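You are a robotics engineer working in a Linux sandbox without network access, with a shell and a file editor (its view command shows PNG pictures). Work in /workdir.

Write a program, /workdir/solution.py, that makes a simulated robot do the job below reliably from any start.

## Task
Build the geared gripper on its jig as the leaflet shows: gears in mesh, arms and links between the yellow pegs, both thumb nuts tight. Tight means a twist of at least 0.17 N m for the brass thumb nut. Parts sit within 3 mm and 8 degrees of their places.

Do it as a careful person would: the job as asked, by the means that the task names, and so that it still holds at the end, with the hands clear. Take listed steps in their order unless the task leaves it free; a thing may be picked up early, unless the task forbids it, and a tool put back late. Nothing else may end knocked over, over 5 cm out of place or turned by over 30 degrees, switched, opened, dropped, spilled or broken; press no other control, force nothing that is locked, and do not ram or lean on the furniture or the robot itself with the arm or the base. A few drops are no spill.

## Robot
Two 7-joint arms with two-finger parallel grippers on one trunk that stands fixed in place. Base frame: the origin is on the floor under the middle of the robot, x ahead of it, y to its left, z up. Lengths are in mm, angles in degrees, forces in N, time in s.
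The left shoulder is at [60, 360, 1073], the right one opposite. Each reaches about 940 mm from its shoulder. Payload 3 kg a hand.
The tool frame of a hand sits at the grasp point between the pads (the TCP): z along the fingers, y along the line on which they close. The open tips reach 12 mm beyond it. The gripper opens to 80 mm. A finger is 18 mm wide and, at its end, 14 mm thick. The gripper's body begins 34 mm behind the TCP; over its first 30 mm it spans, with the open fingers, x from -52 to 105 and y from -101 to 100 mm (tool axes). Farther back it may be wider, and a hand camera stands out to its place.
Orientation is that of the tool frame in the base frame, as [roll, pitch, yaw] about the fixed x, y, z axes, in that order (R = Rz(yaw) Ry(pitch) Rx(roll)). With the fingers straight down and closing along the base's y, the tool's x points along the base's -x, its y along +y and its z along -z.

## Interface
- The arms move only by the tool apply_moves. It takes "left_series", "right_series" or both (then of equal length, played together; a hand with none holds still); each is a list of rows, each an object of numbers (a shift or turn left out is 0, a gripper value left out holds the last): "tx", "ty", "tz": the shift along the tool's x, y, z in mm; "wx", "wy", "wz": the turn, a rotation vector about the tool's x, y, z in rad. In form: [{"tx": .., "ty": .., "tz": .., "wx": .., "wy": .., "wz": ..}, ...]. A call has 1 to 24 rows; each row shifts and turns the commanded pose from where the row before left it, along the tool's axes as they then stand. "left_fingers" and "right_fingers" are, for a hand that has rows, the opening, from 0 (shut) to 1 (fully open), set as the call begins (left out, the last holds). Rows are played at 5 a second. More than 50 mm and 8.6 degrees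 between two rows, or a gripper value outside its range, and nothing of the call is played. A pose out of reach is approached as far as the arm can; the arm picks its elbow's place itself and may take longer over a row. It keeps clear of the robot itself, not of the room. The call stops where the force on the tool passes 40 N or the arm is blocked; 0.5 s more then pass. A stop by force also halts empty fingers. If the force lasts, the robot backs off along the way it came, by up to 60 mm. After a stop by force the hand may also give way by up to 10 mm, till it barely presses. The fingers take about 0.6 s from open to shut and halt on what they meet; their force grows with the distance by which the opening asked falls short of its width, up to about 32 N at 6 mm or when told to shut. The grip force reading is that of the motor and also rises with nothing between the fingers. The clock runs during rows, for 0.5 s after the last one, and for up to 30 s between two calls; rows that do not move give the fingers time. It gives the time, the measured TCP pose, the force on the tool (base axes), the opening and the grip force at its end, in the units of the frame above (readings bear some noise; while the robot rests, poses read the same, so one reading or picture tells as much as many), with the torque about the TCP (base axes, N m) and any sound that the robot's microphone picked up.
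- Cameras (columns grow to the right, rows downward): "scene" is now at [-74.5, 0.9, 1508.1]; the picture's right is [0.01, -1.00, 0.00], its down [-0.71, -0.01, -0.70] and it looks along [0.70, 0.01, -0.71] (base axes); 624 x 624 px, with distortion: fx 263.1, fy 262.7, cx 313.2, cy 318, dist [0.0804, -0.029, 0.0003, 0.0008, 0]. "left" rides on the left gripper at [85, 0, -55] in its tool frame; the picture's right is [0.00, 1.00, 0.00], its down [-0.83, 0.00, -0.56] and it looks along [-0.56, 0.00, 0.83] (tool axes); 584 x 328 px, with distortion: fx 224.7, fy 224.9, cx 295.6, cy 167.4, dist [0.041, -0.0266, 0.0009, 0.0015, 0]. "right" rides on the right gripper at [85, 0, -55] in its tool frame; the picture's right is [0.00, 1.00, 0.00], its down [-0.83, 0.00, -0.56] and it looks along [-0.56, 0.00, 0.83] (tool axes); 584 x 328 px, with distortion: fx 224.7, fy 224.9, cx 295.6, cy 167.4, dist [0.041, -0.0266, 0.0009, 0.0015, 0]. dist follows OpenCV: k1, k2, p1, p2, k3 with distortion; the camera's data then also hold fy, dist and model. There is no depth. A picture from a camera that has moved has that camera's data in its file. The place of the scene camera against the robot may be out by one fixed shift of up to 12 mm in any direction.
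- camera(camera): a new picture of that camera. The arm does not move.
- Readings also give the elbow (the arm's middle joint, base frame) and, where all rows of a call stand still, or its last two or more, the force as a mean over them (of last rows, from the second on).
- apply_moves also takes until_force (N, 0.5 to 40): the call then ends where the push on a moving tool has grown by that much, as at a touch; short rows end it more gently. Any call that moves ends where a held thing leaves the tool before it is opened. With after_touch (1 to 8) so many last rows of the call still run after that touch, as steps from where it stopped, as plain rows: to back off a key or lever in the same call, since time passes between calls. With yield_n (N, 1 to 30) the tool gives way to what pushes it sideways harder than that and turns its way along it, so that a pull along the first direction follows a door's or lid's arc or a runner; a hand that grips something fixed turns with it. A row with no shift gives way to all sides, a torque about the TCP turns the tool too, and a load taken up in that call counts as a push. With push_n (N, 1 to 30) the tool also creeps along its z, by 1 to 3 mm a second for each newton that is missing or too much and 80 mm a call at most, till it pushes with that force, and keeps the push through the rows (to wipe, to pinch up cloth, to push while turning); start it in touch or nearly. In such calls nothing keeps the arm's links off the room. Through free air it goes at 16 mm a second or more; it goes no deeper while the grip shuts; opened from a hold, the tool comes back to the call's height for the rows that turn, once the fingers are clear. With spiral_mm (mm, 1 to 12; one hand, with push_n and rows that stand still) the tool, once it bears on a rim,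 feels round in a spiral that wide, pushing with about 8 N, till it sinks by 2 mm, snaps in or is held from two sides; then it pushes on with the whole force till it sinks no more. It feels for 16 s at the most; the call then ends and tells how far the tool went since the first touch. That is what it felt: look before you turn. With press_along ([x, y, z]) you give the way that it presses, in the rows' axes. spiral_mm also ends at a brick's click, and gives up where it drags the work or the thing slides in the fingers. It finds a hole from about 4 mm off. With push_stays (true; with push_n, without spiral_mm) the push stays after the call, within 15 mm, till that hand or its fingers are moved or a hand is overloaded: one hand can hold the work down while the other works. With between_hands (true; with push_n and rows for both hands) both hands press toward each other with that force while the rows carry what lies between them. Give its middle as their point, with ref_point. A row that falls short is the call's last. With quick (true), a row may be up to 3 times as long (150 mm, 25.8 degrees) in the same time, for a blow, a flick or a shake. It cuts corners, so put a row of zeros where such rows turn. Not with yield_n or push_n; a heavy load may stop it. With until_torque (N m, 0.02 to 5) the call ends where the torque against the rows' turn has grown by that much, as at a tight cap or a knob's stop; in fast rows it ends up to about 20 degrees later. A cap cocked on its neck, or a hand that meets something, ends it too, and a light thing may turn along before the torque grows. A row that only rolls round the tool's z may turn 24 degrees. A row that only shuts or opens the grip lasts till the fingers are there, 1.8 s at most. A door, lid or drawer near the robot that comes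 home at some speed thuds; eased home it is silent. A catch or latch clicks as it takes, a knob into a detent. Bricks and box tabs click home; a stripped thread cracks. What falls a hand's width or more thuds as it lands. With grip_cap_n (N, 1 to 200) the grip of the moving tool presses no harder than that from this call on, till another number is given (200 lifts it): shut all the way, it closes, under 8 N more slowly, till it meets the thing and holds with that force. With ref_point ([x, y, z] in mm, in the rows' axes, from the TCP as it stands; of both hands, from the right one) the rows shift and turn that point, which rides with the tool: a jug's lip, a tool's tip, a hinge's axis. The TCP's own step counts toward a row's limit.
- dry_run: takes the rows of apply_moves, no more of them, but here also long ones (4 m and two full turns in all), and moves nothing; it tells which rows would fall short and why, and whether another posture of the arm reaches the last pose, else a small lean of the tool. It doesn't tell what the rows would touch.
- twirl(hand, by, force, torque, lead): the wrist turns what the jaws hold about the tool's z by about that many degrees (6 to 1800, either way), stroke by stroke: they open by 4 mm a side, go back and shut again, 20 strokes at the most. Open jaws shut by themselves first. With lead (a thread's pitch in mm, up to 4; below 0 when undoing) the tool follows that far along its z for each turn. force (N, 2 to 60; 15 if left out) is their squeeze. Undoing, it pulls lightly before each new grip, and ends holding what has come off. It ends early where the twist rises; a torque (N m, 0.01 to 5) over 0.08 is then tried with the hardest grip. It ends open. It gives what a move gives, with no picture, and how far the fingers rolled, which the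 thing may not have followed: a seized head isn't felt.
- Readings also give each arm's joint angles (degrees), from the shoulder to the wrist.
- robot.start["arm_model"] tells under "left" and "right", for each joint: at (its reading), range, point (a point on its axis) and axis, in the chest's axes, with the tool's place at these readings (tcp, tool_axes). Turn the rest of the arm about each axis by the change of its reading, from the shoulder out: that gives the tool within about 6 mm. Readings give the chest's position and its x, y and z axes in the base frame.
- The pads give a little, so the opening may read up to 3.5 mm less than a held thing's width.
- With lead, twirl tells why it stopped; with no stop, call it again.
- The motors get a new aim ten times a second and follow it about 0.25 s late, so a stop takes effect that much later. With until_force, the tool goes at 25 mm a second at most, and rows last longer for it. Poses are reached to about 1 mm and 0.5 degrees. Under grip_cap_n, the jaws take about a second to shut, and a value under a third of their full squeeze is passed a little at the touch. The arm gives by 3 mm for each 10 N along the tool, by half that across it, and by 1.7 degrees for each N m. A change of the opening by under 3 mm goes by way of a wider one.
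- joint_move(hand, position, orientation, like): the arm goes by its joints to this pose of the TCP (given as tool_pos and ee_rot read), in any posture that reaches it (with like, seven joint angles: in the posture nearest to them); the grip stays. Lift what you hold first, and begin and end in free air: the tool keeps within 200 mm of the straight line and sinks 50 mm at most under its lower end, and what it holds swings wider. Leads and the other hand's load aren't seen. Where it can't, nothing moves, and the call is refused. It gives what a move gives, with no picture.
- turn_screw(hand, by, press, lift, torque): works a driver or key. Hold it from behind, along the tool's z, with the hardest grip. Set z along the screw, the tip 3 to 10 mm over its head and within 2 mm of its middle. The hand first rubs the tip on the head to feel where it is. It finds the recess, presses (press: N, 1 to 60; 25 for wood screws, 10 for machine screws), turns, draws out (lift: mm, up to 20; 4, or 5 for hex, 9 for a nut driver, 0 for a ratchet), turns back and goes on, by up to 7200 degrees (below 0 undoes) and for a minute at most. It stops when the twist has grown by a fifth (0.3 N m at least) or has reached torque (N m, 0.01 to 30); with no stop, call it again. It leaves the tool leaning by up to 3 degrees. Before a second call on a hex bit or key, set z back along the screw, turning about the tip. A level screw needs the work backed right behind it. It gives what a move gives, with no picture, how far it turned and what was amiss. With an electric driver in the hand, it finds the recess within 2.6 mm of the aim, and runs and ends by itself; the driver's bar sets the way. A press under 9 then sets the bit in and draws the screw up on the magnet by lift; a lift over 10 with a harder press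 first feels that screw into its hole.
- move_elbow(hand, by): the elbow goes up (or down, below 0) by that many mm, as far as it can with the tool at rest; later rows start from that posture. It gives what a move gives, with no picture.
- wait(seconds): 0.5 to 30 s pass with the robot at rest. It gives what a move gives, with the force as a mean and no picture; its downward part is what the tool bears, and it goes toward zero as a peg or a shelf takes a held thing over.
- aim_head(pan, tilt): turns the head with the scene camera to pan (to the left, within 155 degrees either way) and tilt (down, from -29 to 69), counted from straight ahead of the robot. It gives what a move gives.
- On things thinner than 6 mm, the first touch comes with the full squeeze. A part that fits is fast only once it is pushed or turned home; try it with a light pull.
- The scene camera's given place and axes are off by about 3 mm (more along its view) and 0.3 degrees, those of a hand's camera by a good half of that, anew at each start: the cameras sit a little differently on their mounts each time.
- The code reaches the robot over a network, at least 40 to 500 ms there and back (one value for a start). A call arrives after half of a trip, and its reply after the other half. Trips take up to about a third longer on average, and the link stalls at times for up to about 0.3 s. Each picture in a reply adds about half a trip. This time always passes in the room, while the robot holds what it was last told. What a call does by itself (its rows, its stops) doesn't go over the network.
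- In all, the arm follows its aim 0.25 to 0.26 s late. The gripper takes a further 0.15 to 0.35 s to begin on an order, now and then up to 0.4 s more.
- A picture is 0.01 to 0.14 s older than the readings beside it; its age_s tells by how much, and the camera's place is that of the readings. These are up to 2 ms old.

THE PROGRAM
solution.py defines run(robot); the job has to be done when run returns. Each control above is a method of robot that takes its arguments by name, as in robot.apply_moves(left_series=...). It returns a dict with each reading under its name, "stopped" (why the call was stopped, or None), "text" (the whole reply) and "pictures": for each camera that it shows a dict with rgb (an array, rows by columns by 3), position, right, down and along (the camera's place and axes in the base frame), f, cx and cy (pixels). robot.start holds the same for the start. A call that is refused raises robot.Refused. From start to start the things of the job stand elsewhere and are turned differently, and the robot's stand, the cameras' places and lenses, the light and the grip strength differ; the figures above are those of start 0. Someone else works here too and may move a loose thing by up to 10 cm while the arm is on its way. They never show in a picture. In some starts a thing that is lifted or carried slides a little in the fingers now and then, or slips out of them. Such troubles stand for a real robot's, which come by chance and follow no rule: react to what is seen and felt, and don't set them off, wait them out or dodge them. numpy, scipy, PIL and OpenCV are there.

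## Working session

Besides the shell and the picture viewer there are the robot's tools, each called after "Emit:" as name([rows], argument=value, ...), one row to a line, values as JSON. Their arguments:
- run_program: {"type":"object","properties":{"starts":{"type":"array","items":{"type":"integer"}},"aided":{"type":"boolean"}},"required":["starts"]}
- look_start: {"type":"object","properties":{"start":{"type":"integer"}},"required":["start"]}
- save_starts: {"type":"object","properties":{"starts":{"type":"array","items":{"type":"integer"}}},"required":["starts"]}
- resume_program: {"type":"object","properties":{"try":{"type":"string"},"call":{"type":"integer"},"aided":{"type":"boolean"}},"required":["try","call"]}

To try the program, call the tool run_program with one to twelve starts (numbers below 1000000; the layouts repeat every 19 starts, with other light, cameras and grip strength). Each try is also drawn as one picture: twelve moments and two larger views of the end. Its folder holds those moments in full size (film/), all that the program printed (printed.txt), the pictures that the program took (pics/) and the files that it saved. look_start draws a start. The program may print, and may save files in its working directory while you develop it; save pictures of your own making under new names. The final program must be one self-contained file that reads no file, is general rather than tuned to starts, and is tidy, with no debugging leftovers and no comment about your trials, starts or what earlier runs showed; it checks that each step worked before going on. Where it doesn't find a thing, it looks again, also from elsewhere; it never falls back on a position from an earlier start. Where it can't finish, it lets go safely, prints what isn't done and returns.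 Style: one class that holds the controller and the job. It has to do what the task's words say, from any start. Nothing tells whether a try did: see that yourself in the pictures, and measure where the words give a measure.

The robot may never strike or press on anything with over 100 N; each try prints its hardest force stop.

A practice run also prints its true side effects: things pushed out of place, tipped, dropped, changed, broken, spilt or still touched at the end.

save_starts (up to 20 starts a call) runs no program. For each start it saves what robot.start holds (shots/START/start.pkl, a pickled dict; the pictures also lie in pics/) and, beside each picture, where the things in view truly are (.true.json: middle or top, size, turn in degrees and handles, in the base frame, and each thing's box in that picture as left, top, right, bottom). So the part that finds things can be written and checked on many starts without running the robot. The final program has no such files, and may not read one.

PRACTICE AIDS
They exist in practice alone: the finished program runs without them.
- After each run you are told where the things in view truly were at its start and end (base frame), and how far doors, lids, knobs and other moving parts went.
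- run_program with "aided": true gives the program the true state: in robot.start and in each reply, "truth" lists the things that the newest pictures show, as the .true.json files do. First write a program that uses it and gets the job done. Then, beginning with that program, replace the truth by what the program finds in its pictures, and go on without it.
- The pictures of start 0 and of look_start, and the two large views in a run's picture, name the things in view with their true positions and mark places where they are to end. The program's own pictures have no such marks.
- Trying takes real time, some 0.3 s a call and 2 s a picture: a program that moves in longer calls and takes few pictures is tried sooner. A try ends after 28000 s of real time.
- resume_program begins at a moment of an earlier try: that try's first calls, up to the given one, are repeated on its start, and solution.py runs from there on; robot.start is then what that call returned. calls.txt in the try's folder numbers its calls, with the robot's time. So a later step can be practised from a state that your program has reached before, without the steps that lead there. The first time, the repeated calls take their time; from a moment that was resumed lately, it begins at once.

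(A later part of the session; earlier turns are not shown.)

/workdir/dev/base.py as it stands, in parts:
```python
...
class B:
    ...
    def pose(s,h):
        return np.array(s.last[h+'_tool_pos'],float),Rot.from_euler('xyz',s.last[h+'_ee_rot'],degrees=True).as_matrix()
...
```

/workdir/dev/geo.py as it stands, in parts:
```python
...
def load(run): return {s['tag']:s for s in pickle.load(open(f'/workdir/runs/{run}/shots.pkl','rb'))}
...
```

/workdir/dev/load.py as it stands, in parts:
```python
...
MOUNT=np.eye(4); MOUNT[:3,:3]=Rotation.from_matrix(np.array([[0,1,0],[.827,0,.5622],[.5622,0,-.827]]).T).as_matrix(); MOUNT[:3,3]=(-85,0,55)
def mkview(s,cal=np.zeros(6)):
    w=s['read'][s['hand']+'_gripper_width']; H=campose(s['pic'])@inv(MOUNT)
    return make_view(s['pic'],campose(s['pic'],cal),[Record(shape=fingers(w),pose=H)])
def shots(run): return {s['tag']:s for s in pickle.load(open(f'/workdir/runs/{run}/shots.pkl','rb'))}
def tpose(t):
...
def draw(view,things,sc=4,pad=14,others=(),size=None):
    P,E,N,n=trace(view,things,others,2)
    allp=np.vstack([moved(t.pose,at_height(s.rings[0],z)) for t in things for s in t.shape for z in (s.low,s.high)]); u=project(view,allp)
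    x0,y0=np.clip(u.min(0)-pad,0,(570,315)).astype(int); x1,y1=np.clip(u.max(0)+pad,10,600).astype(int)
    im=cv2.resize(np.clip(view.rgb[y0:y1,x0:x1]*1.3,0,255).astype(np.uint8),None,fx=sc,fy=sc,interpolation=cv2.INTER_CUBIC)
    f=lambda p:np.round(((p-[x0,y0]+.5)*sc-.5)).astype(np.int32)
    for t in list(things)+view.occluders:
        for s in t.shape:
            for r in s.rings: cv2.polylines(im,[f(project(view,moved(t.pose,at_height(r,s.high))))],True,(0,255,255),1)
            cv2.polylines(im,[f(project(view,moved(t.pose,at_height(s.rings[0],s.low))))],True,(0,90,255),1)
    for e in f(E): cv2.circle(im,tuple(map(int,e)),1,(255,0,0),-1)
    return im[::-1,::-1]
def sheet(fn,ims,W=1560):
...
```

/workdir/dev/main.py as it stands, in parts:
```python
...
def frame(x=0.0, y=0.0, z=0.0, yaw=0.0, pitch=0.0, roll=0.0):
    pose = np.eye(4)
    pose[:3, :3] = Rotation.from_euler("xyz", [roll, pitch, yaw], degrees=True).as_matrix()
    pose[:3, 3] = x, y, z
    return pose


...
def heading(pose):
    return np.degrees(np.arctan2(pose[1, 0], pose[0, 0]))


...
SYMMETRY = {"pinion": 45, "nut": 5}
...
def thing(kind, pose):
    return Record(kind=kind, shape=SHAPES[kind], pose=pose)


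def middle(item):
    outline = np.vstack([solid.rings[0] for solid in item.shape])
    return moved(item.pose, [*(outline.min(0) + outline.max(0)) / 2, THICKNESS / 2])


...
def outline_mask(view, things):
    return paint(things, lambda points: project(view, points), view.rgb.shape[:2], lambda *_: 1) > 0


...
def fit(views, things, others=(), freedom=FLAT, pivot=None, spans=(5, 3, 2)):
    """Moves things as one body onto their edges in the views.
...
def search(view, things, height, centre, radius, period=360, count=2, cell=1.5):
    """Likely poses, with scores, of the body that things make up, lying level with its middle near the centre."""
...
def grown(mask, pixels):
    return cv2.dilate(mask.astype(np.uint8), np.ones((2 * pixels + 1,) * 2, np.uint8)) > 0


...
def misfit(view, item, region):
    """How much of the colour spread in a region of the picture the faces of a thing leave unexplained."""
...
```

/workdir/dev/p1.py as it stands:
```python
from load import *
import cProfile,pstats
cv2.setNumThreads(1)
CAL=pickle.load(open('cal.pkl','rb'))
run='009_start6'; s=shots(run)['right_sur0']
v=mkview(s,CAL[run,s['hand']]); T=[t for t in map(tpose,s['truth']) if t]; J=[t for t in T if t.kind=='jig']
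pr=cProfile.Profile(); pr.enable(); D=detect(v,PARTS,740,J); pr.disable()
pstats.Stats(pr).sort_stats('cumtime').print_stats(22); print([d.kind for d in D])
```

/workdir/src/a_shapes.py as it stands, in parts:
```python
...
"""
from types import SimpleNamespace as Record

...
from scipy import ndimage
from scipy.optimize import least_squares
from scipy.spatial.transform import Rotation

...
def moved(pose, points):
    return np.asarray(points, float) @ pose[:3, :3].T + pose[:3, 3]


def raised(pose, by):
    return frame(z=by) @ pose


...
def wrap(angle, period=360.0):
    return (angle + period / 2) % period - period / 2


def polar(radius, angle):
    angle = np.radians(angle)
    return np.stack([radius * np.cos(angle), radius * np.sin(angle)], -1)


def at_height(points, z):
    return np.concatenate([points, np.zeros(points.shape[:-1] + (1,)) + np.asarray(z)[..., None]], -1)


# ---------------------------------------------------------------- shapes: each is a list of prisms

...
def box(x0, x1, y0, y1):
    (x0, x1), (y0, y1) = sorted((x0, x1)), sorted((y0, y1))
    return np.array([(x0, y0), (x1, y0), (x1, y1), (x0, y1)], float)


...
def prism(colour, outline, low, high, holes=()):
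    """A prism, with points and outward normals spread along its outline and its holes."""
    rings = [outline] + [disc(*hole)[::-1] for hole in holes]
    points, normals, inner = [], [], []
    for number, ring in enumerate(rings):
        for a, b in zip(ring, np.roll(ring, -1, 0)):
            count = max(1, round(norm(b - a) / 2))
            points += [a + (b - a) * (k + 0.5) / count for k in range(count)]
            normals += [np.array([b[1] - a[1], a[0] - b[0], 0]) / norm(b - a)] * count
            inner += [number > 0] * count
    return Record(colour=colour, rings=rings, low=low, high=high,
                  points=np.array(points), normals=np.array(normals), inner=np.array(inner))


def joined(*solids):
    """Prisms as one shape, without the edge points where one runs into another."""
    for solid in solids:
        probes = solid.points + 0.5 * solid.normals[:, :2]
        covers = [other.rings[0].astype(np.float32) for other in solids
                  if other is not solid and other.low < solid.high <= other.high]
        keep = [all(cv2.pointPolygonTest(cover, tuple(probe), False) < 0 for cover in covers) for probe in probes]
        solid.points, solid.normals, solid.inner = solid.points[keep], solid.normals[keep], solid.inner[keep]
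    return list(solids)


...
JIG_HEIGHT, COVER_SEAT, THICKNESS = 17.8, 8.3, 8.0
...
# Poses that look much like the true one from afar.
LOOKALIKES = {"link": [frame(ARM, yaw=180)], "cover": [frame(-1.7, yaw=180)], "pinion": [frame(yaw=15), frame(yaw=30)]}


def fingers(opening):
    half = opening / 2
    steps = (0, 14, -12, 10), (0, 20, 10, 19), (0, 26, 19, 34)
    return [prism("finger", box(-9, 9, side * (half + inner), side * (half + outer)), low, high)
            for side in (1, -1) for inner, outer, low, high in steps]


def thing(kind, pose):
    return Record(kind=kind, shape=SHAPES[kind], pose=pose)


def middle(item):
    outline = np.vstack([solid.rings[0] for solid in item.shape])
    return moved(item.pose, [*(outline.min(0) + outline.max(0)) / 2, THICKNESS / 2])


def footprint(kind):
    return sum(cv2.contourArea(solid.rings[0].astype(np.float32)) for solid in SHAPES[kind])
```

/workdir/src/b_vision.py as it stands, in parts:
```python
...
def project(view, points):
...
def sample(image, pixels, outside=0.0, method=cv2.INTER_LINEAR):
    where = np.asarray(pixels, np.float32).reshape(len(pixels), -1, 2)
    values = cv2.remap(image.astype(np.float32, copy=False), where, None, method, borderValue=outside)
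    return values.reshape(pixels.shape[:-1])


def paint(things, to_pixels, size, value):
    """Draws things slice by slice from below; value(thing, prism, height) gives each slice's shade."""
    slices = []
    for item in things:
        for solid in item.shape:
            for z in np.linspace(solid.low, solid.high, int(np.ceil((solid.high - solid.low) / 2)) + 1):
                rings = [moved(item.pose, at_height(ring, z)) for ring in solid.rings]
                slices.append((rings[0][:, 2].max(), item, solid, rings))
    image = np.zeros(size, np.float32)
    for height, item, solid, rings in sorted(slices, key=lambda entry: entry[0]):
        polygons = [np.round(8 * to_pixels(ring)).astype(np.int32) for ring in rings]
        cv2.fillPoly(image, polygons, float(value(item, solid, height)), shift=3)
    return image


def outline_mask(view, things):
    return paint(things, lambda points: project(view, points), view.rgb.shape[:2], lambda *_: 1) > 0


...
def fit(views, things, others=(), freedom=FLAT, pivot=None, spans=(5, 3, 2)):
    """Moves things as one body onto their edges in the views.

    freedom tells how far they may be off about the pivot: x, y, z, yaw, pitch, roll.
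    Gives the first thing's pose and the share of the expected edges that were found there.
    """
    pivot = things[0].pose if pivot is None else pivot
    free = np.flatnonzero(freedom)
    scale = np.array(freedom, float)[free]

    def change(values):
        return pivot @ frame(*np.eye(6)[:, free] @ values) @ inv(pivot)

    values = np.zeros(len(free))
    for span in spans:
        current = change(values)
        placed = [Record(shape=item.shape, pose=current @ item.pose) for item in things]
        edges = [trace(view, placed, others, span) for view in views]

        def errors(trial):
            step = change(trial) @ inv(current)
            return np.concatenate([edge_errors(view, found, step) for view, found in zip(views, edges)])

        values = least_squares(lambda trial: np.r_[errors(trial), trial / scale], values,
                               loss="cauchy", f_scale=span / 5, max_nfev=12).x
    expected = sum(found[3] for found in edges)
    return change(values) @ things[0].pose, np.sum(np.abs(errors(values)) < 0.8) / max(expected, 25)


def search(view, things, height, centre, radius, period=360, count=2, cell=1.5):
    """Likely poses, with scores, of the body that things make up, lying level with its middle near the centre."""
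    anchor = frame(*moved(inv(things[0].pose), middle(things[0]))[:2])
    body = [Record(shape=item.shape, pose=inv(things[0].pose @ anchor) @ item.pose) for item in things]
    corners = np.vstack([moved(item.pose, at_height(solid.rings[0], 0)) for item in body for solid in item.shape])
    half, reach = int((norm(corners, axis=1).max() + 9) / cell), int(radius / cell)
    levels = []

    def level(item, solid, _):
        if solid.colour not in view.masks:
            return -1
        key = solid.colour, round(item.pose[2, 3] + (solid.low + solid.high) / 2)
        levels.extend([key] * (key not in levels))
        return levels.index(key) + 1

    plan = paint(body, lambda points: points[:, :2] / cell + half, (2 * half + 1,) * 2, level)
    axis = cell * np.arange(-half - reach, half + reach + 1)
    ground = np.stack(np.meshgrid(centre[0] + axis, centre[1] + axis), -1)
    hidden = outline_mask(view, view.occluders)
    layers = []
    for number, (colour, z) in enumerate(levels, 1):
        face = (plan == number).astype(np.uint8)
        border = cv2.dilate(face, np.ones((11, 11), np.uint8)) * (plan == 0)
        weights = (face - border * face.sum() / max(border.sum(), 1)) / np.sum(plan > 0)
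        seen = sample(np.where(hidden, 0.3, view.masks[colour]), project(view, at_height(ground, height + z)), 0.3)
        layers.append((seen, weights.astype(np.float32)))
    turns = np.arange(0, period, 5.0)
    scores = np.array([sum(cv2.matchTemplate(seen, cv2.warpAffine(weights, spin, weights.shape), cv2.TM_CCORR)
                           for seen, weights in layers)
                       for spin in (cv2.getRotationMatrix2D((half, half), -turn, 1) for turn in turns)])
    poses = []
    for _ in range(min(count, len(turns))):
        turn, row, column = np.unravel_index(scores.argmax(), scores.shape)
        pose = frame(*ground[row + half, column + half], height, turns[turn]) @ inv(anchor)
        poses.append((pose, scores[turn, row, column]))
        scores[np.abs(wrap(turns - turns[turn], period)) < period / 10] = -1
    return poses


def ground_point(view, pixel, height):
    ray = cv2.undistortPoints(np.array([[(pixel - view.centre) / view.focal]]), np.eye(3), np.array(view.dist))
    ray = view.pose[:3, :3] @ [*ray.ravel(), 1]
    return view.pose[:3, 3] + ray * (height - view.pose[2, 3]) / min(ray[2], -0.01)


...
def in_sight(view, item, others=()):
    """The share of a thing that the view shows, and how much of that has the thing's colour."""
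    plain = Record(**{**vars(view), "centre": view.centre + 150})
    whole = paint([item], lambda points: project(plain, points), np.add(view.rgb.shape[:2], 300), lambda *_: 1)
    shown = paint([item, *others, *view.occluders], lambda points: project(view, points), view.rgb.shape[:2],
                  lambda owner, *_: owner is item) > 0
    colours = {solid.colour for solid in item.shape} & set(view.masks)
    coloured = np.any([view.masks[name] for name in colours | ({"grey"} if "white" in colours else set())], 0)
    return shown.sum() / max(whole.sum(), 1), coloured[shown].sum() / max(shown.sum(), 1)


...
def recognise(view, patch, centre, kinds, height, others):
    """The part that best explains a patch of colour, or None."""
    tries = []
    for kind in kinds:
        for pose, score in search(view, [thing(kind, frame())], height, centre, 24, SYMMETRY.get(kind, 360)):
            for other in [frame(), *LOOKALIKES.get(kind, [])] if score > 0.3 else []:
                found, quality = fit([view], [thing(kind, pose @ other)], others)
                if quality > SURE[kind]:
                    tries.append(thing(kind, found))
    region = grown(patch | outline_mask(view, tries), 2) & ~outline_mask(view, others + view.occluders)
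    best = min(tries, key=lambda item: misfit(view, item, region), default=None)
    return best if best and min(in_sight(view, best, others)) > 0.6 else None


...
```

```bash
cd /workdir && python - <<'E'
s=open('src/a_shapes.py').read()
s=s.replace('''    return Record(colour=colour, rings=rings, low=low, high=high,
                  points=np.array(points), normals=np.array(normals), inner=np.array(inner))''','''    levels = np.linspace(low, high, int(np.ceil((high - low) / 2)) + 1)
    return Record(colour=colour, outline=outline, low=low, high=high,
                  slices=np.array([at_height(np.vstack(rings), z) for z in levels]),
                  ends=np.cumsum([0] + [len(ring) for ring in rings]),
                  points=np.array(points), normals=np.array(normals), inner=np.array(inner))''')
s=s.replace('.rings[0]','.outline').replace('from scipy.optimize import least_squares\n','')
s=s.replace('''# ---------------------------------------------------------------- shapes''','''def solve(errors, values, spread, tolerance):
    """Robust least squares; spread tells how far from zero each value is likely to be."""
    for _ in range(2):
        rest = errors(values)
        slopes = np.stack([(errors(values + nudge) - rest) / 0.01 for nudge in 0.01 * np.eye(len(values))], 1)
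        step, prior = np.zeros(len(values)), np.asarray(spread, float) ** -2
        for _ in range(6):
            weighted = slopes.T / (1 + ((rest + slopes @ step) / tolerance) ** 2)
            step = -np.linalg.solve(weighted @ slopes + np.diag(prior), weighted @ rest + prior * values)
        values = values + step
    return values


# ---------------------------------------------------------------- shapes''')
open('src/a_shapes.py','w').write(s)
s=open('src/b_vision.py').read()
i=s.index('    slices = []\n'); j=s.index('def outline_mask')
s=s[:i]+'''    slices = []
    for item in things:
        for solid in item.shape:
            points = moved(item.pose, solid.slices)
            pixels = np.round(8 * to_pixels(points)).astype(np.int32)
            slices += [(height, item, solid, rings) for height, rings in zip(points[..., 2].max(1), pixels)]
    image = np.zeros(size, np.float32)
    for height, item, solid, rings in sorted(slices, key=lambda entry: entry[0]):
        polygons = [rings[start:end] for start, end in zip(solid.ends, solid.ends[1:])]
        cv2.fillPoly(image, polygons, float(value(item, solid, height)), shift=3)
    return image


'''+s[j:]
s=s.replace('''        values = least_squares(lambda trial: np.r_[errors(trial), trial / scale], values,
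                               loss="cauchy", f_scale=span / 5, max_nfev=12).x
''','''        values = solve(errors, values, np.array(freedom)[free], span / 5)
''').replace("    scale = np.array(freedom, float)[free]\n","")
s=s.replace('.rings[0]','.outline')
i=s.index("    layers = []\n"); j=s.index("    poses = []\n")
s=s[:i]+'''    turns, scores = np.arange(0, period, 5.0), 0
    for number, (colour, z) in enumerate(levels, 1):
        face = (plan == number).astype(np.uint8)
        border = cv2.dilate(face, np.ones((11, 11), np.uint8)) * (plan == 0)
        weights = 4 * (face - border * face.sum() / max(border.sum(), 1))[::2, ::2] / np.sum(plan > 0)
        rows, columns = np.nonzero(weights)
        spun = (2 * columns - half + 1j * (2 * rows - half)) * np.exp(1j * np.radians(turns))[:, None]
        seen = sample(np.where(hidden, 0.3, view.masks[colour]), project(view, at_height(ground, height + z)), 0.3)
        shifts = np.lib.stride_tricks.sliding_window_view(seen, (2 * reach + 1,) * 2)[..., ::2, ::2]
        scores = scores + np.array([np.tensordot(weights[rows, columns], shifts[down + half, right + half], 1)
                                    for right, down in zip(spun.real.astype(int), spun.imag.astype(int))])
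'''+s[j:]
s=s.replace("ground[row + half, column + half]","ground[2 * row + half, 2 * column + half]")
s=s.replace("zip(spun.real.astype(int), spun.imag.astype(int))","zip(*np.rint([spun.real, spun.imag]).astype(int))")
open('src/b_vision.py','w').write(s)
s=open('dev/load.py').read()
s=s.replace("for r in s.rings: cv2","for r in [s.slices[0][a:b,:2] for a,b in zip(s.ends,s.ends[1:])]: cv2").replace('.rings[0]','.outline')
open('dev/load.py','w').write(s)
E
cd dev; OMP_NUM_THREADS=1 python p1.py | cut -c1-150
```

```text
Traceback (most recent call last):
  File "/workdir/dev/p1.py", line 7, in <module>
    pr=cProfile.Profile(); pr.enable(); D=detect(v,PARTS,740,J); pr.disable()
                                          ~~~~~~^^^^^^^^^^^^^^^
  File "/workdir/dev/main.py", line 440, in detect
    item = recognise(view, patch, centre, alike, height, others + found)
  File "/workdir/dev/main.py", line 418, in recognise
    for pose, score in search(view, [thing(kind, frame())], height, centre, 24, SYMMETRY.get(kind, 360)):
                       ~~~~~~^^^^^^^^^^^^^^^^^^^^^^^^^^^^^^^^^^^^^^^^^^^^^^^^^^^^^^^^^^^^^^^^^^^^^^^^^^^
  File "/workdir/dev/main.py", line 349, in search
    plan = paint(body, lambda points: points[:, :2] / cell + half, (2 * half + 1,) * 2, level)
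  File "/workdir/dev/main.py", line 248, in paint
    cv2.fillPoly(image, polygons, float(value(item, solid, height)), shift=3)
    ~~~~~~~~~~~~^^^^^^^^^^^^^^^^^^^^^^^^^^^^^^^^^^^^^^^^^^^^^^^^^^^^^^^^^^^^^
cv2.error: OpenCV(4.12.0) /io/opencv/modules/imgproc/src/drawing.cpp:2426: error: (-215:Assertion failed) p.checkVector(2, CV_32S) > 0 in function 'fillPoly'
```

```bash
cd /workdir && sed -i 's/points\[:, :2\] \/ cell + half/points[..., :2] \/ cell + half/' src/b_vision.py && cd dev; OMP_NUM_THREADS=1 python p1.py | cut -c1-150
```

```text
Traceback (most recent call last):
  File "/workdir/dev/p1.py", line 7, in <module>
    pr=cProfile.Profile(); pr.enable(); D=detect(v,PARTS,740,J); pr.disable()
                                          ~~~~~~^^^^^^^^^^^^^^^
  File "/workdir/dev/main.py", line 440, in detect
    item = recognise(view, patch, centre, alike, height, others + found)
  File "/workdir/dev/main.py", line 418, in recognise
    for pose, score in search(view, [thing(kind, frame())], height, centre, 24, SYMMETRY.get(kind, 360)):
                       ~~~~~~^^^^^^^^^^^^^^^^^^^^^^^^^^^^^^^^^^^^^^^^^^^^^^^^^^^^^^^^^^^^^^^^^^^^^^^^^^^
  File "/workdir/dev/main.py", line 362, in search
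    scores = scores + np.array([np.tensordot(weights[rows, columns], shifts[down + half, right + half], 1)
                                                                     ~~~~~~^^^^^^^^^^^^^^^^^^^^^^^^^^^
IndexError: index 61 is out of bounds for axis 1 with size 61
```

```bash
cd /workdir && sed -i 's/norm(corners, axis=1).max() + 9) \/ cell/norm(corners, axis=1).max() + 15) \/ cell/' src/b_vision.py && cd dev; OMP_NUM_THREADS=1 python p1.py | cut -c1-150
```

```text
         781882 function calls in 2.218 seconds

   Ordered by: cumulative time
   List reduced from 231 to 22 due to restriction <22>

   ncalls  tottime  percall  cumtime  percall filename:lineno(function)
        1    0.005    0.005    2.219    2.219 /workdir/dev/main.py:428(detect)
        8    0.002    0.000    2.149    0.269 /workdir/dev/main.py:414(recognise)
       40    0.004    0.000    1.660    0.041 /workdir/dev/main.py:307(fit)
      120    0.102    0.001    1.321    0.011 /workdir/dev/main.py:256(trace)
      202    0.158    0.001    0.892    0.004 /workdir/dev/main.py:237(paint)
     7121    0.385    0.000    0.632    0.000 /workdir/dev/main.py:220(project)
     4392    0.005    0.000    0.364    0.000 /workdir/dev/main.py:267(<lambda>)
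       14    0.137    0.010    0.338    0.024 /workdir/dev/main.py:334(search)
      120    0.031    0.000    0.310    0.003 /workdir/dev/main.py:53(solve)
     1000    0.007    0.000    0.247    0.000 /workdir/dev/main.py:325(errors)
      264    0.162    0.001    0.162    0.001 {split}
    39779    0.131    0.000    0.131    0.000 {fillPoly}
     1000    0.006    0.000    0.126    0.000 /workdir/dev/main.py:302(edge_errors)
     1160    0.023    0.000    0.112    0.000 /workdir/dev/main.py:316(change)
       35    0.003    0.000    0.104    0.003 /workdir/dev/main.py:252(outline_mask)
     8981    0.073    0.000    0.073    0.000 {method 'reduce' of 'numpy.ufunc' objects}
     7773    0.067    0.000    0.070    0.000 /workdir/dev/main.py:24(moved)


['gear arm', 'left jaw', 'right jaw', 'link', 'link', 'pinion', 'cover']
```

```bash
cd /workdir/dev && time OMP_NUM_THREADS=1 python v5.py
```

```text
time 1.1492301687902333
== gear arm 68 pct 0/5/50 sight,share: [[0.91, 0.99, 1.0], [0.81, 0.87, 0.94]]
 bad 0 miss 1
    009_start10 right_part1 gear arm miss 1.00 0.91 278.28 0 0 [447. 271.]
== link 73 pct 0/5/50 sight,share: [[0.64, 0.93, 1.0], [0.7, 0.81, 0.99]]
 bad 3 miss 2
    009_start10 left_part1 link det 0.81 0.82 365.15 99 99 [784. 426.]
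    009_start13 right_part3 link det 0.62 0.97 130.17 0.34 179.69 [ 621. -237.]
    009_start17 right_part3 link det 0.72 0.74 331.56 99 99 [ 786. -190.]
    009_start10 right_part1 link miss 1.00 0.90 203.09 0 0 [ 74. 162.]
    009_start4 right_part1 link miss 0.92 0.98 140.06 0 0 [428.  62.]
== pinion 36 pct 0/5/50 sight,share: [[0.82, 0.89, 1.0], [0.67, 0.7, 0.8]]
 bad 0 miss 0
== left jaw 50 pct 0/5/50 sight,share: [[0.8, 0.95, 1.0], [0.68, 0.8, 0.89]]
 bad 3 miss 4
    009_start13 right_part1 left jaw det 1.00 0.80 162.11 99 99 [ 702. -318.]
    009_start5 right_sur0 left jaw det 0.62 0.92 362.99 99 99 [ 721. -288.]
    009_start6 right_part1 left jaw det 1.00 0.83 187.04 99 99 [ 720. -234.]
    009_start13 right_part1 left jaw miss 0.99 0.97 149.72 0 0 [294. 171.]
    009_start17 right_part1 left jaw miss 1.00 0.91 141.77 0 0 [293. 168.]
    009_start5 right_sur0 left jaw miss 1.00 0.86 327.31 0 0 [251. 214.]
    009_start5 right_part1 left jaw miss 1.00 0.93 158.27 0 0 [292. 189.]
== right jaw 38 pct 0/5/50 sight,share: [[0.71, 0.92, 1.0], [0.77, 0.85, 0.91]]
 bad 2 miss 3
    009_start17 right_part1 right jaw det 1.00 0.84 140.87 99 99 [ 698. -222.]
    009_start5 right_sur0 right jaw det 1.00 0.85 326.91 99 99 [ 722. -180.]
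    009_start10 right_part3 right jaw miss 1.00 0.95 149.90 0 0 [290. 169.]
    009_start13 right_part1 right jaw miss 1.00 0.92 162.04 0 0 [108.  96.]
    009_start6 right_part1 right jaw miss 1.00 0.92 187.48 0 0 [136. 185.]
== cover 61 pct 0/5/50 sight,share: [[0.85, 0.88, 1.0], [0.92, 0.93, 0.96]]
 bad 0 miss 1
    009_start13 left_part1 cover miss 1.00 0.94 248.31 0 0 [111. 236.]
== nut 75 pct 0/5/50 sight,share: [[0.79, 0.97, 1.0], [0.6, 0.62, 0.7]]
 bad 0 miss 8
    009_start17 left_sur3 nut miss 1.00 0.57 330.34 0 0 [284. 225.]
    009_start4 left_sur0 nut miss 1.00 0.58 316.72 0 0 [357. 206.]
    009_start4 left_sur1 nut miss 1.00 0.59 315.61 0 0 [400. 188.]
    009_start4 left_sur2 nut miss 1.00 0.59 284.91 0 0 [289. 189.]
    009_start4 left_sur3 nut miss 1.00 0.55 313.79 0 0 [237. 207.]
    009_start9 left_sur0 nut miss 1.00 0.60 330.09 0 0 [384. 207.]
real	1m13.669s
user	2m14.893s
sys	0m4.961s
```

```bash
cd /workdir/dev && cat > v6.py <<'E'
from load import *
CAL=pickle.load(open('cal.pkl','rb')); ims=[]
for run,tag,kind in [('13','right_part1','right jaw'),('6','right_part1','right jaw'),('17','right_part1','left jaw'),('5','right_part1','left jaw'),('5','right_sur0','left jaw'),('10','right_part3','right jaw'),('4','left_sur2','nut'),('13','left_part1','cover'),('10','right_part1','link')]:
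    run='009_start'+run; s=shots(run)[tag]; v=mkview(s,CAL[run,s['hand']]); T=[t for t in map(tpose,s['truth']) if t]; J=[t for t in T if t.kind=='jig']
    for t in [t for t in T if t.kind==kind]:
        print(run,tag,kind,'true fit q',round(fit([v],[t],J)[1],2),'yaw',round(heading(t.pose)))
        ims.append(draw(v,[t],3))
        for k in ([kind] if 'jaw' not in kind else ['left jaw','right jaw']):
            for p,sc in search(v,[thing(k,frame())],740,middle(t),24,SYMMETRY.get(k,360),count=3):
                f,q=fit([v],[thing(k,p)],J); it=thing(k,f)
                print('   ',k,round(sc,2),round(heading(p)),'->',round(heading(f)),'q',round(q,2),'mis',round(misfit(v,it,grown(outline_mask(v,[it,t]),2)),2),round(norm(middle(it)-middle(t)),1))
sheet('../pics/a.png',ims)
E
python v6.py
```

```text
009_start13 right_part1 right jaw true fit q 0.9 yaw 84
    left jaw 0.75 120 -> 120 q 0.7 mis 0.59 1.4
    left jaw 0.6 -60 -> -59 q 0.12 mis 0.85 1.2
    left jaw 0.15 80 -> 80 q 0.02 mis 0.87 30.3
    right jaw 0.77 85 -> 84 q 0.91 mis 0.23 0.5
    right jaw 0.62 -100 -> -99 q 0.11 mis 0.92 4.8
    right jaw 0.15 45 -> 57 q 0.07 mis 0.89 17.8
009_start6 right_part1 right jaw true fit q 0.94 yaw 147
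    left jaw 0.63 10 -> 9 q 0.18 mis 0.85 5.5
    left jaw 0.59 -175 -> -177 q 0.7 mis 0.5 1.4
    left jaw 0.28 -30 -> -25 q 0.08 mis 0.88 19.6
    right jaw 0.59 140 -> 146 q 0.32 mis 0.76 10.1
    right jaw 0.56 -30 -> -30 q 0.19 mis 0.84 6.3
    right jaw 0.28 -70 -> -75 q 0.1 mis 0.91 25.7
009_start17 right_part1 left jaw true fit q 0.96 yaw 140
    left jaw 0.68 145 -> 144 q 0.2 mis 0.75 5.6
    left jaw 0.63 -40 -> -39 q 0.2 mis 0.9 0.4
    left jaw 0.2 -80 -> -75 q 0.12 mis 0.91 13.1
    right jaw 0.66 -85 -> -82 q 0.17 mis 0.84 3.4
    right jaw 0.62 100 -> 103 q 0.64 mis 0.53 2.3
    right jaw 0.19 -45 -> -41 q 0.07 mis 0.89 25.3
009_start5 right_part1 left jaw true fit q 0.88 yaw 3
    left jaw 0.79 5 -> 3 q 0.33 mis 0.69 9.5
    left jaw 0.73 -175 -> -173 q 0.28 mis 0.73 9.6
    left jaw 0.17 45 -> 20 q 0.28 mis 0.9 12.6
    right jaw 0.72 -35 -> -35 q 0.56 mis 0.43 1.3
    right jaw 0.7 145 -> 146 q 0.3 mis 0.72 9.2
    right jaw 0.17 5 -> 1 q 0.09 mis 0.93 20.0
009_start5 right_sur0 left jaw true fit q 0.95 yaw 3
    left jaw 0.73 5 -> 3 q 0.65 mis 0.3 0.5
    left jaw 0.7 -175 -> -174 q 0.41 mis 0.72 9.3
    left jaw 0.16 45 -> 39 q 0.12 mis 0.93 17.9
    right jaw 0.71 -35 -> -35 q 0.79 mis 0.49 1.2
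    right jaw 0.69 145 -> 141 q 0.49 mis 0.69 9.6
    right jaw 0.18 5 -> 4 q 0.12 mis 0.94 19.7
009_start10 right_part3 right jaw true fit q 0.7 yaw -40
    left jaw 0.77 0 -> -3 q 0.48 mis 0.5 2.1
    left jaw 0.72 180 -> -177 q 0.24 mis 0.83 17.0
    left jaw 0.17 40 -> 35 q 0.07 mis 0.91 17.5
    right jaw 0.74 -40 -> -40 q 0.26 mis 0.73 8.4
    right jaw 0.7 140 -> 143 q 0.27 mis 0.88 19.6
    right jaw 0.17 0 -> -7 q 0.07 mis 0.91 21.8
009_start4 left_sur2 nut true fit q 1.0 yaw -137
    nut 0.88 0 -> 0 q 1.0 mis 0.19 0.9
009_start4 left_sur2 nut true fit q 1.0 yaw -162
    nut 0.86 0 -> -1 q 0.97 mis 0.18 1.4
009_start13 left_part1 cover true fit q 0.99 yaw 100
    cover 0.52 10 -> 10 q 0.23 mis 0.84 20.3
    cover 0.51 -170 -> -170 q 0.19 mis 0.85 21.7
    cover 0.51 100 -> 100 q 0.99 mis 0.14 1.4
009_start10 right_part1 link true fit q 0.99 yaw 0
    link 0.87 0 -> 0 q 0.51 mis 0.56 7.5
    link 0.86 180 -> -180 q 0.84 mis 0.38 0.5
    link 0.26 40 -> 48 q 0.02 mis 0.99 18.5
009_start10 right_part1 link true fit q 0.95 yaw 174
    link 0.74 -10 -> -8 q 0.12 mis 0.68 3.7
    link 0.72 170 -> 174 q 0.95 mis 0.24 1.5
    link 0.32 30 -> 25 q 0.09 mis 0.91 8.4
```

View /workdir/pics/a.png

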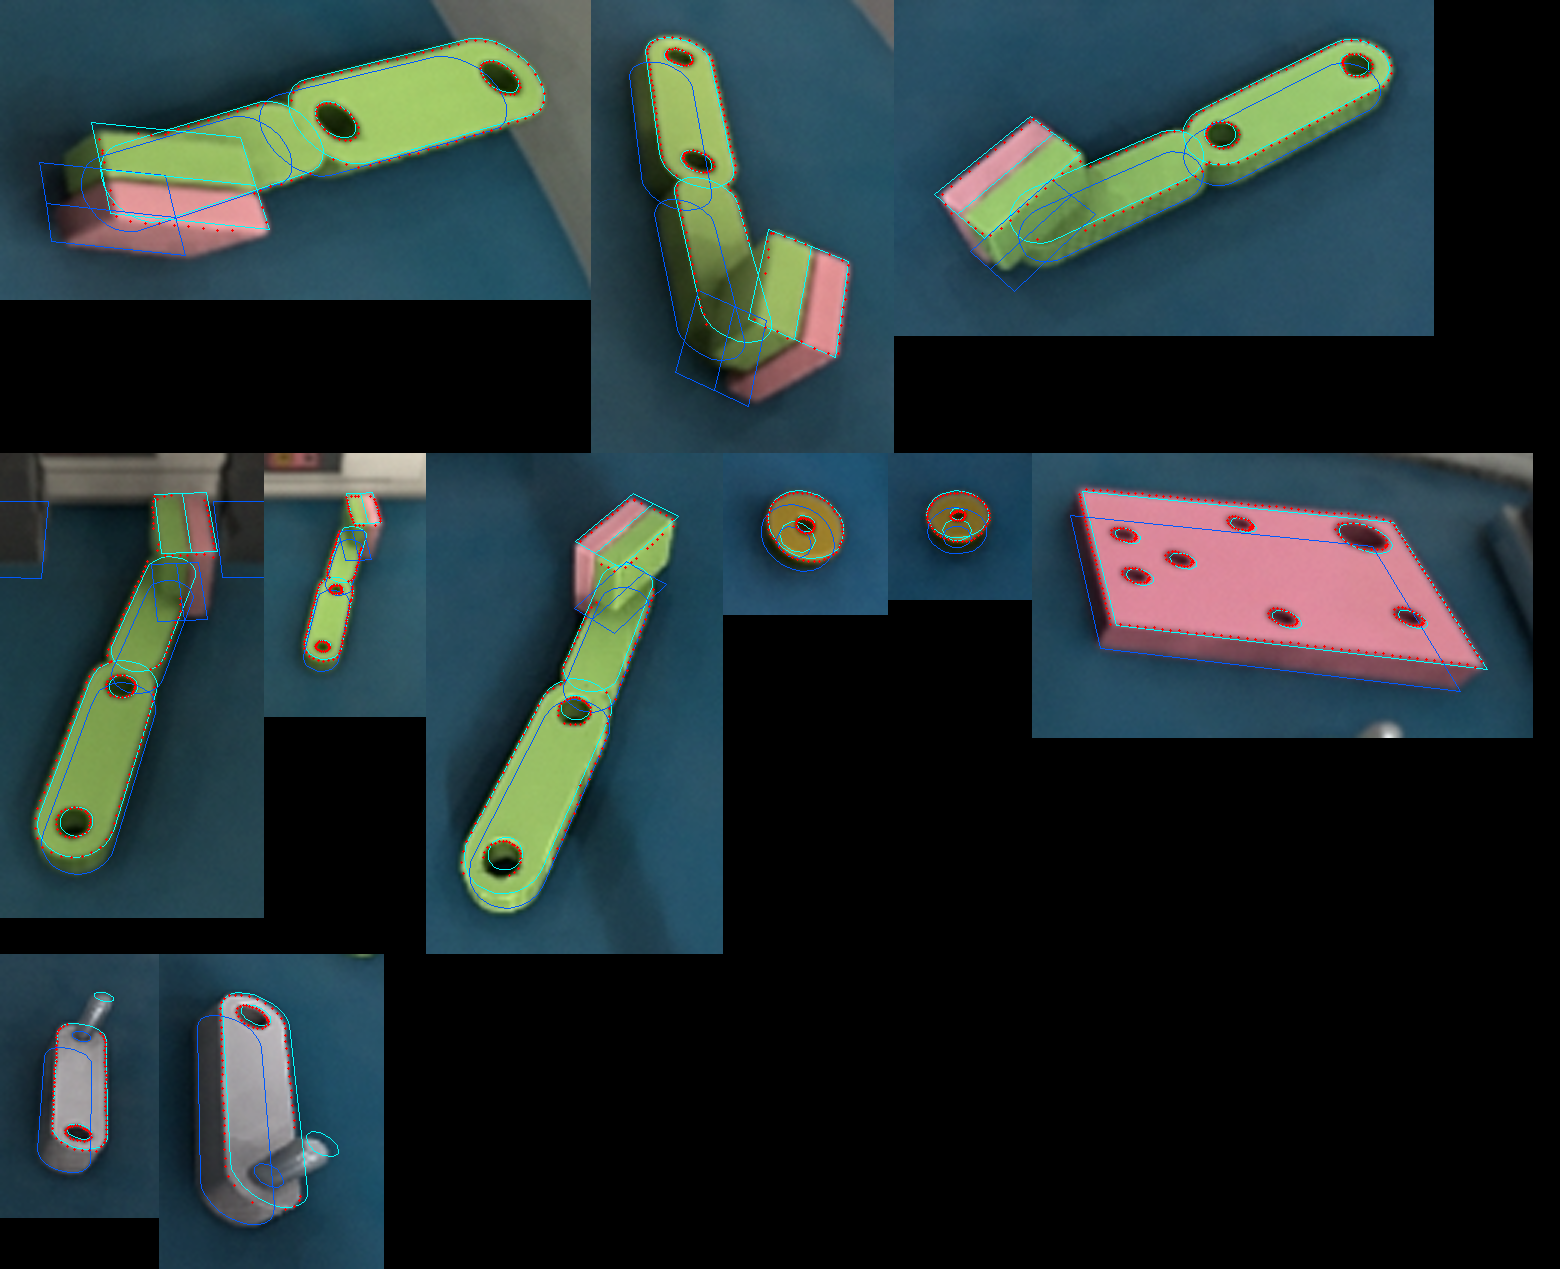

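```bash
cd /workdir && python - <<'E'
s=open('src/b_vision.py').read()
i=s.index('def search('); j=s.index('def ground_point')
s=s[:i]+'''def search(view, things, height, centre, radius, period=360, count=3, cell=3.0):
    """Likely poses, with scores, of the body that things make up, lying level with its middle near the centre."""
    anchor = frame(*moved(inv(things[0].pose), middle(things[0]))[:2])
    colours = list({solid.colour for item in things for solid in item.shape} & set(view.masks))
    eye, centre, reach = view.pose[:3, 3], np.array(centre[:2]), int(radius / cell)
    half = int((norm(np.ptp(corners(things[0])[:, :2], axis=0)) / 2 + 40) / cell)
    axis = cell * np.arange(-half - reach, half + reach + 1)
    ground = np.stack(np.meshgrid(centre[0] + axis, centre[1] + axis), -1)
    pixels, hidden = project(view, at_height(ground, height)), outline_mask(view, view.occluders)
    seen = [sample(np.where(hidden, 0.3, view.masks[colour]), pixels, 0.3) for colour in colours]

    def to_cells(points):
        on_ground = eye[:2] + (points[..., :2] - eye[:2]) * (height - eye[2]) / (points[..., 2:] - eye[2])
        return 2 * ((on_ground - centre) / cell + half) + 0.5

    turns, scores = np.arange(0, period, 5.0), []
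    for turn in turns:
        change = frame(*centre, height, turn) @ inv(things[0].pose @ anchor)
        plan = paint([Record(shape=item.shape, pose=change @ item.pose) for item in things], to_cells,
                     (4 * half + 2,) * 2, lambda _, solid, __: (colours + [solid.colour]).index(solid.colour) + 1)
        score = 0
        for number, image in enumerate(seen, 1):
            face = plan == number
            border = grown(face, 5) & ~face & (plan <= len(colours))
            weights = 4 * (face - border * face.sum() / max(border.sum(), 1)) / np.sum(plan > 0)
            weights = cv2.resize(weights.astype(np.float32), None, fx=0.5, fy=0.5, interpolation=cv2.INTER_AREA)
            score = score + cv2.matchTemplate(image, weights, cv2.TM_CCORR)
        scores.append(score)
    scores, poses = np.array(scores), []
    for _ in range(min(count, len(turns))):
        turn, row, column = np.unravel_index(scores.argmax(), scores.shape)
        poses.append((frame(*ground[row + half, column + half], height, turns[turn]) @ inv(anchor), scores.max()))
        scores[np.abs(wrap(turns - turns[turn], period)) < period / 10] = -1
    return poses


'''+s[j:]
s=s.replace("fit([view], [thing(kind, pose @ other)], others)","fit([view], [thing(kind, pose @ other)], others, spans=(7, 4, 2, 2))")
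s=s.replace("centre, 24, SYMM","centre, 33, SYMM").replace("if score > 0.3 else","if score > 0.4 else")
s=s.replace("return best if best and min(in_sight(view, best, others)) > 0.6 else None","return best if best and np.all(in_sight(view, best, others) > (0.75, 0.45)) else None")
s=s.replace("return shown.sum() / max(whole.sum(), 1), coloured[shown].sum() / max(shown.sum(), 1)","return np.array([shown.sum() / max(whole.sum(), 1), coloured[shown].sum() / max(shown.sum(), 1)])")
open('src/b_vision.py','w').write(s)
s=open('src/a_shapes.py').read()
i=s.index('def middle('); j=s.index('def footprint')
s=s[:i]+'''def corners(item):
    return moved(item.pose, np.vstack([solid.slices[0] for solid in item.shape]))


def middle(item):
    outline = np.vstack([solid.outline for solid in item.shape])
    return moved(item.pose, [*(outline.min(0) + outline.max(0)) / 2, THICKNESS / 2])


'''+s[j:]
open('src/a_shapes.py','w').write(s)
E
cd dev && time OMP_NUM_THREADS=1 python v5.py
```

```text
time 3.1552509048155377
== gear arm 70 pct 0/5/50 sight,share: [[0.91, 0.99, 1.0], [0.81, 0.87, 0.94]]
 bad 0 miss 0
== link 74 pct 0/5/50 sight,share: [[0.77, 0.92, 1.0], [0.7, 0.8, 0.99]]
 bad 0 miss 1
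    009_start10 right_part1 link miss 1.00 0.90 203.09 0 0 [ 74. 162.]
== pinion 35 pct 0/5/50 sight,share: [[0.82, 0.96, 1.0], [0.66, 0.7, 0.81]]
 bad 1 miss 0
    009_start2 right_sur0 pinion det 0.87 0.71 351.34 3.01 0.48 [ 738. -185.]
== left jaw 54 pct 0/5/50 sight,share: [[0.8, 0.96, 1.0], [0.68, 0.8, 0.9]]
 bad 0 miss 0
== right jaw 40 pct 0/5/50 sight,share: [[0.87, 1.0, 1.0], [0.76, 0.85, 0.92]]
 bad 0 miss 0
== cover 63 pct 0/5/50 sight,share: [[0.85, 0.88, 1.0], [0.92, 0.93, 0.96]]
 bad 0 miss 0
== nut 93 pct 0/5/50 sight,share: [[0.79, 1.0, 1.0], [0.48, 0.54, 0.68]]
 bad 0 miss 0
real	3m8.896s
user	5m57.510s
sys	0m7.556s
```

```bash
cd /workdir && cat > src/c_space.py <<'E'
# ---------------------------------------------------------------- room for the hands

SIDES = {"left": 1, "right": -1}
TIP = 12.0
TOOL = np.diag([-1.0, 1, -1, 1])
CAMERA = frame(-85, 0, 55, yaw=90, roll=145.79)
# Boxes round the gripper's body, its camera and the wrist: x, y and z ranges in the hand's frame.
BODY = [(-20, 20, -101, 101, 34, 50), (-31, 31, -101, 101, 50, 105), (20, 52, -18, 18, 42, 80),
        (-110, -20, -22, 22, 48, 80), (-45, 45, -45, 45, 105, 170)]
# From roomy to tight: the gap between an open finger and the part, the margin round the hand, the cost.
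ROOM = (6.0, 4.0, 0), (4.0, 2.5, 1), (3.0, 1.2, 3), (2.0, 0.5, 7)
CELL, UNSEEN, LEAFLET_LEAN = 4, 200.0, 0.3


def shoulder(hand):
    return np.array([60.0, 360.0 * SIDES[hand], 1073.0])


def bearing(hand, pose):
    x, y, _ = pose[:3, 3] - shoulder(hand)
    return np.degrees(np.arctan2(y, x))


def swing(hand, pose):
    """How far the last joint is from the middle of its range."""
    return wrap(heading(pose) - bearing(hand, pose) + 45 * SIDES[hand])


def in_reach(hand, pose):
    to_shoulder = shoulder(hand) - moved(pose, (0, 0, 207))
    along = to_shoulder @ pose[:3, 2]
    return np.hypot(along, norm(to_shoulder - along * pose[:3, 2]) - 88) < 712 and abs(swing(hand, pose)) < 152


def drawn_in(hand, pose):
    """The pose, drawn toward the shoulder until it is well within reach."""
    offset = pose[:2, 3] - shoulder(hand)[:2]
    return frame(*offset * min(0, 780 / norm(offset) - 1)) @ pose


def way(hand, start, end, pace, turn=8.0):
    """Poses from start to end, at most pace and turn apart, turning the way that the wrist can."""
    ends = np.array([[*pose[:3, 3], swing(hand, pose) + bearing(hand, pose) - 45 * SIDES[hand],
                      *Rotation.from_matrix(pose[:3, :3]).as_euler("xyz", degrees=True)[1::-1]]
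                     for pose in (start, end)])
    change = ends[1] - ends[0]
    steps = int(np.ceil(max(norm(change[:3]) / pace, norm(change[3:]) / turn, 1)))
    return [frame(*values) for values in np.linspace(*ends, steps + 1)]


def row(start, end):
    step = TOOL @ inv(start) @ end @ TOOL
    values = *step[:3, 3], *Rotation.from_matrix(step[:3, :3]).as_rotvec()
    return dict(zip(("tx", "ty", "tz", "wx", "wy", "wz"), map(float, values)))


def skin(limits, margin, below, spacing):
    """Points on the bottom and the sides of a box that is grown by the margins."""
    x0, x1, y0, y1, z0, z1 = limits
    ranges = (x0 - margin, x1 + margin), (y0 - margin, y1 + margin), (z0 - below, z1)
    grid = np.stack(np.meshgrid(*[np.linspace(a, b, int((b - a) / spacing) + 2) for a, b in ranges], indexing="ij"), -1)
    return np.vstack([face.reshape(-1, 3) for face in (grid[0], grid[-1], grid[:, 0], grid[:, -1], grid[:, :, 0])])


@lru_cache(maxsize=256)
def hand_points(width, opening, margin):
    """The skin of a hand whose fingers sweep from the opening to the width."""
    points = [skin(limits, margin + 2, 3, 9) for limits in BODY]
    for outer, low, high in FINGER:
        side = skin((-9, 9, width / 2 + margin, opening / 2 + outer, low, high), margin, 0.7, 3 if low < 0 else 6)
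        points += [side, side * (1, -1, 1)]
    return np.vstack(points).astype(np.float32)


def clearance(relief, points):
    """How far the lowest of the points is above the relief."""
    columns, rows = np.rint(points[:, :2] - relief.origin).astype(int).T
    heights = relief.heights[rows.clip(0, relief.heights.shape[0] - 1), columns.clip(0, relief.heights.shape[1] - 1)]
    return np.min(points[:, 2] - heights)


def stance(relief, hand, pose, width, most_lift=0.0):
    """The cheapest way to open the hand at a pose, or up to most_lift above it; None if there is no room."""
    best = None
    for gap, margin, cost in ROOM if in_reach(hand, pose) else ():
        if best is None or cost < best.cost:
            opening = min(width + 2 * gap, 80)
            lift = max(0.0, -clearance(relief, moved(pose, hand_points(width, opening, margin))))
            if lift <= most_lift and (best is None or cost + lift < best.cost):
                best = Record(cost=cost + lift, pose=raised(pose, lift), opening=opening)
    return best


def make_chart(jig):
    """A map of how high things may stand above the table; it starts out unseen."""
    x, y, z = jig.pose[:3, 3]
    ground = np.stack(np.meshgrid(x + np.arange(-340, 340, CELL), y + np.arange(-640, 640, CELL)), -1)
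    return Record(ground=ground, table=z - JIG_HEIGHT, jig=moved(jig.pose, (125, 0, 0)),
                  heights=np.full(ground.shape[:2], UNSEEN), bare=np.zeros(ground.shape[:2], bool))


def carve(chart, view, known):
    """Lowers the chart wherever the view looks through to the table or to a known thing."""
    hidden = grown(outline_mask(view, view.occluders), 4)
    table = ~grown(~view.masks["table"], 1) & ~hidden
    clear = (~grown(~(view.masks["table"] | grown(outline_mask(view, known), 4)), 1) & ~hidden).astype(np.float32)
    chart.bare |= sample(table, project(view, at_height(chart.ground, chart.table))) > 0.9
    for height in (0, 5, *range(10, int(UNSEEN), 10)):
        higher = chart.heights > height
        points = at_height(chart.ground[higher], chart.table + height)
        seen = sample(clear, project(view, np.resize(points, (len(points) // 100 + 1, 100, 3)))).ravel()[:len(points)]
        chart.heights[higher] = np.where(seen > 0.9, height, chart.heights[higher])


def make_relief(chart, things):
    """The chart at 1 mm, with the air before the table, the leaning leaflet and the known things."""
    heights, (x, y) = chart.heights.copy(), np.moveaxis(chart.ground, -1, 0)
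    if chart.bare.any():
        fronts = np.where(chart.bare, x, np.inf).min(1, keepdims=True)
        front = np.percentile(fronts[np.isfinite(fronts)], 10)
        heights[x < np.where(fronts < front + 50, fronts + CELL, front - 60)] = 0
    heights = cv2.dilate(heights, np.ones((3, 3)))
    feet = np.where((heights > 20) & (x > chart.jig[0] - 20), x, x.max()).min(1)
    aside = np.abs(y[:, 0] - chart.jig[1])
    foot = np.median(feet[aside < 150])
    open_rows = aside[(feet > foot + 40) & (aside > 150)]
    behind = (aside[:, None] < open_rows.min(initial=260) + CELL) & (x >= foot)
    heights[behind] = (x[behind] - foot + CELL) / LEAFLET_LEAN
    heights = cv2.resize(heights + chart.table, None, fx=CELL, fy=CELL, interpolation=cv2.INTER_NEAREST)
    origin = chart.ground[0, 0] - (CELL - 1) / 2
    tops = paint(things, lambda points: points[..., :2] - origin, heights.shape, lambda _, __, height: height)
    return Record(origin=origin, heights=np.maximum(heights, tops))


def grasps(x, y, yaw, width, cost=0.0, tips=2.5, flip_cost=None):
    """Hand poses in a part's frame for one place on it: upright or leaning, and perhaps turned round."""
    return [Record(pose=frame(x, y, tips + 6 * abs(np.sin(np.radians(pitch))), yaw + flip, pitch) @ frame(z=TIP),
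                   width=width, upright=pitch == 0, cost=cost + extra + abs(pitch) / 3)
            for flip, extra in [(0, 0)] + [(180, flip_cost)] * (flip_cost is not None)
            for pitch in (0, -10, 10, -20, 20)]


def jaw_grasps(side):
    slant = -18.05 * side
    return sum([grasps(*polar(along, slant), slant, 15.2, cost, flip_cost=2) for along, cost in ((17.75, 0), (9, 2), (27, 2))]
               + [grasps(72, -27.7 * side, yaw, width, FETCH, 11, 0) for yaw, width in ((0, 13.0), (90, 21.8))], [])


# A grasp of this cost serves to fetch a part, but not to mount it.
FETCH = 20
GRASPS = {
    "gear arm": sum([grasps(along, 0, 0, 13.2, cost, flip_cost=FETCH) for along, cost in ((33, 0), (42, 2))]
                    + [grasps(0, 0, yaw, 45.0, FETCH, flip_cost=0) for yaw in (-37.5, -7.5, 22.5)], []),
    "link": sum([grasps(along, 0, 0, 13.4, cost, flip_cost=FETCH) for along, cost in ((41, 0), (44, 1))]
                + [grasps(along, 0, 0, 13.4, FETCH, flip_cost=0) for along in (3, 22)], []),
    "pinion": grasps(0, 0, 22.5, 11.1, tips=13),
    "left jaw": jaw_grasps(1),
    "right jaw": jaw_grasps(-1),
    "cover": sum([grasps(x, 0, 0, 59.2, cost, flip_cost=2) for x, cost in ((-10, 0), (5, 1), (-22, 2))]
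                 + [grasps(x, 0, 0, 59.2, FETCH, flip_cost=0) for x in (-36, 20, 34)], []),
    "nut": grasps(0, 0, 0, 25.0, tips=7.5),
}


def alike(kind, pose):
    """The poses in which a part is the same as in this one."""
    return [pose @ frame(yaw=turn) for turn in range(0, 360, max(SYMMETRY.get(kind, 360), 15))]


def best_stance(relief, hand, kind, pose, grasp, most_lift=0.0):
    """The cheapest stance for a grasp on a part at this pose, with the wrist not far from its middle."""
    options = [stance(relief, hand, twin @ grasp.pose, grasp.width, most_lift) for twin in alike(kind, pose)]
    return min(filter(None, options), default=None,
               key=lambda option: option.cost + abs(wrap(heading(option.pose) - bearing(hand, option.pose))) / 100)


E
python - <<'E'
s=open('/workdir/src/a_shapes.py').read()
s=s.replace("from types import","from functools import lru_cache\nfrom types import")
i=s.index('def fingers('); j=s.index('def thing(')
s=s[:i]+'''def fingers(opening):
    return [prism("finger", box(-9, 9, side * opening / 2, side * (opening / 2 + thickness)), low, high)
            for side in (1, -1) for thickness, low, high in FINGER]


'''+s[j:]
s=s.replace('''frame(yaw=30)]}
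''','''frame(yaw=30)]}
# A finger in three steps from its tip: thickness, lower and upper end.
FINGER = (14, -12, 10), (20, 10, 19), (26, 19, 34)
''')
open('/workdir/src/a_shapes.py','w').write(s)
E
cd dev && cat > m1.py <<'E'
from load import *
print((CAMERA-MOUNT).round(4))
CAL=pickle.load(open('cal.pkl','rb')); ims=[]
for st in (4,5,13,10):
    run=f'009_start{st}'; S=shots(run); J=[tpose(t) for s in S.values() for t in s.get('truth',[]) if t['name']=='gripper jig'][0]
    ch=make_chart(J); t0=time.time(); ALL={}
    for tag,s in S.items():
        if 'sur' in tag or 'cal' in tag:
            v=mkview(s,CAL[run,s['hand']]); T=[t for t in map(tpose,s['truth']) if t and t.kind!='jig']; carve(ch,v,T+[J])
            for t in T: ALL[t.kind,*t.pose[:2,3].round()]=t
    t1=time.time(); R=make_relief(ch,list(ALL.values())+[J]); print(t1-t0,time.time()-t1)
    im=cv2.applyColorMap(np.clip(np.sqrt((R.heights-740).clip(0)/250)*255,0,255).astype(np.uint8),cv2.COLORMAP_TURBO)[...,::-1]
    ims.append(cv2.resize(im.transpose(1,0,2)[::-1,::-1],None,fx=.6,fy=.6,interpolation=cv2.INTER_AREA))
sheet('../pics/a.png',ims)
E
python m1.py
```

```text
[[ 0. -0.  0.  0.]
 [ 0. -0. -0.  0.]
 [-0.  0.  0.  0.]
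 [ 0.  0.  0.  0.]]
6.894379615783691 0.01596665382385254
2.861356258392334 0.010547161102294922
2.7547600269317627 0.013823747634887695
2.140281915664673 0.11636567115783691
```

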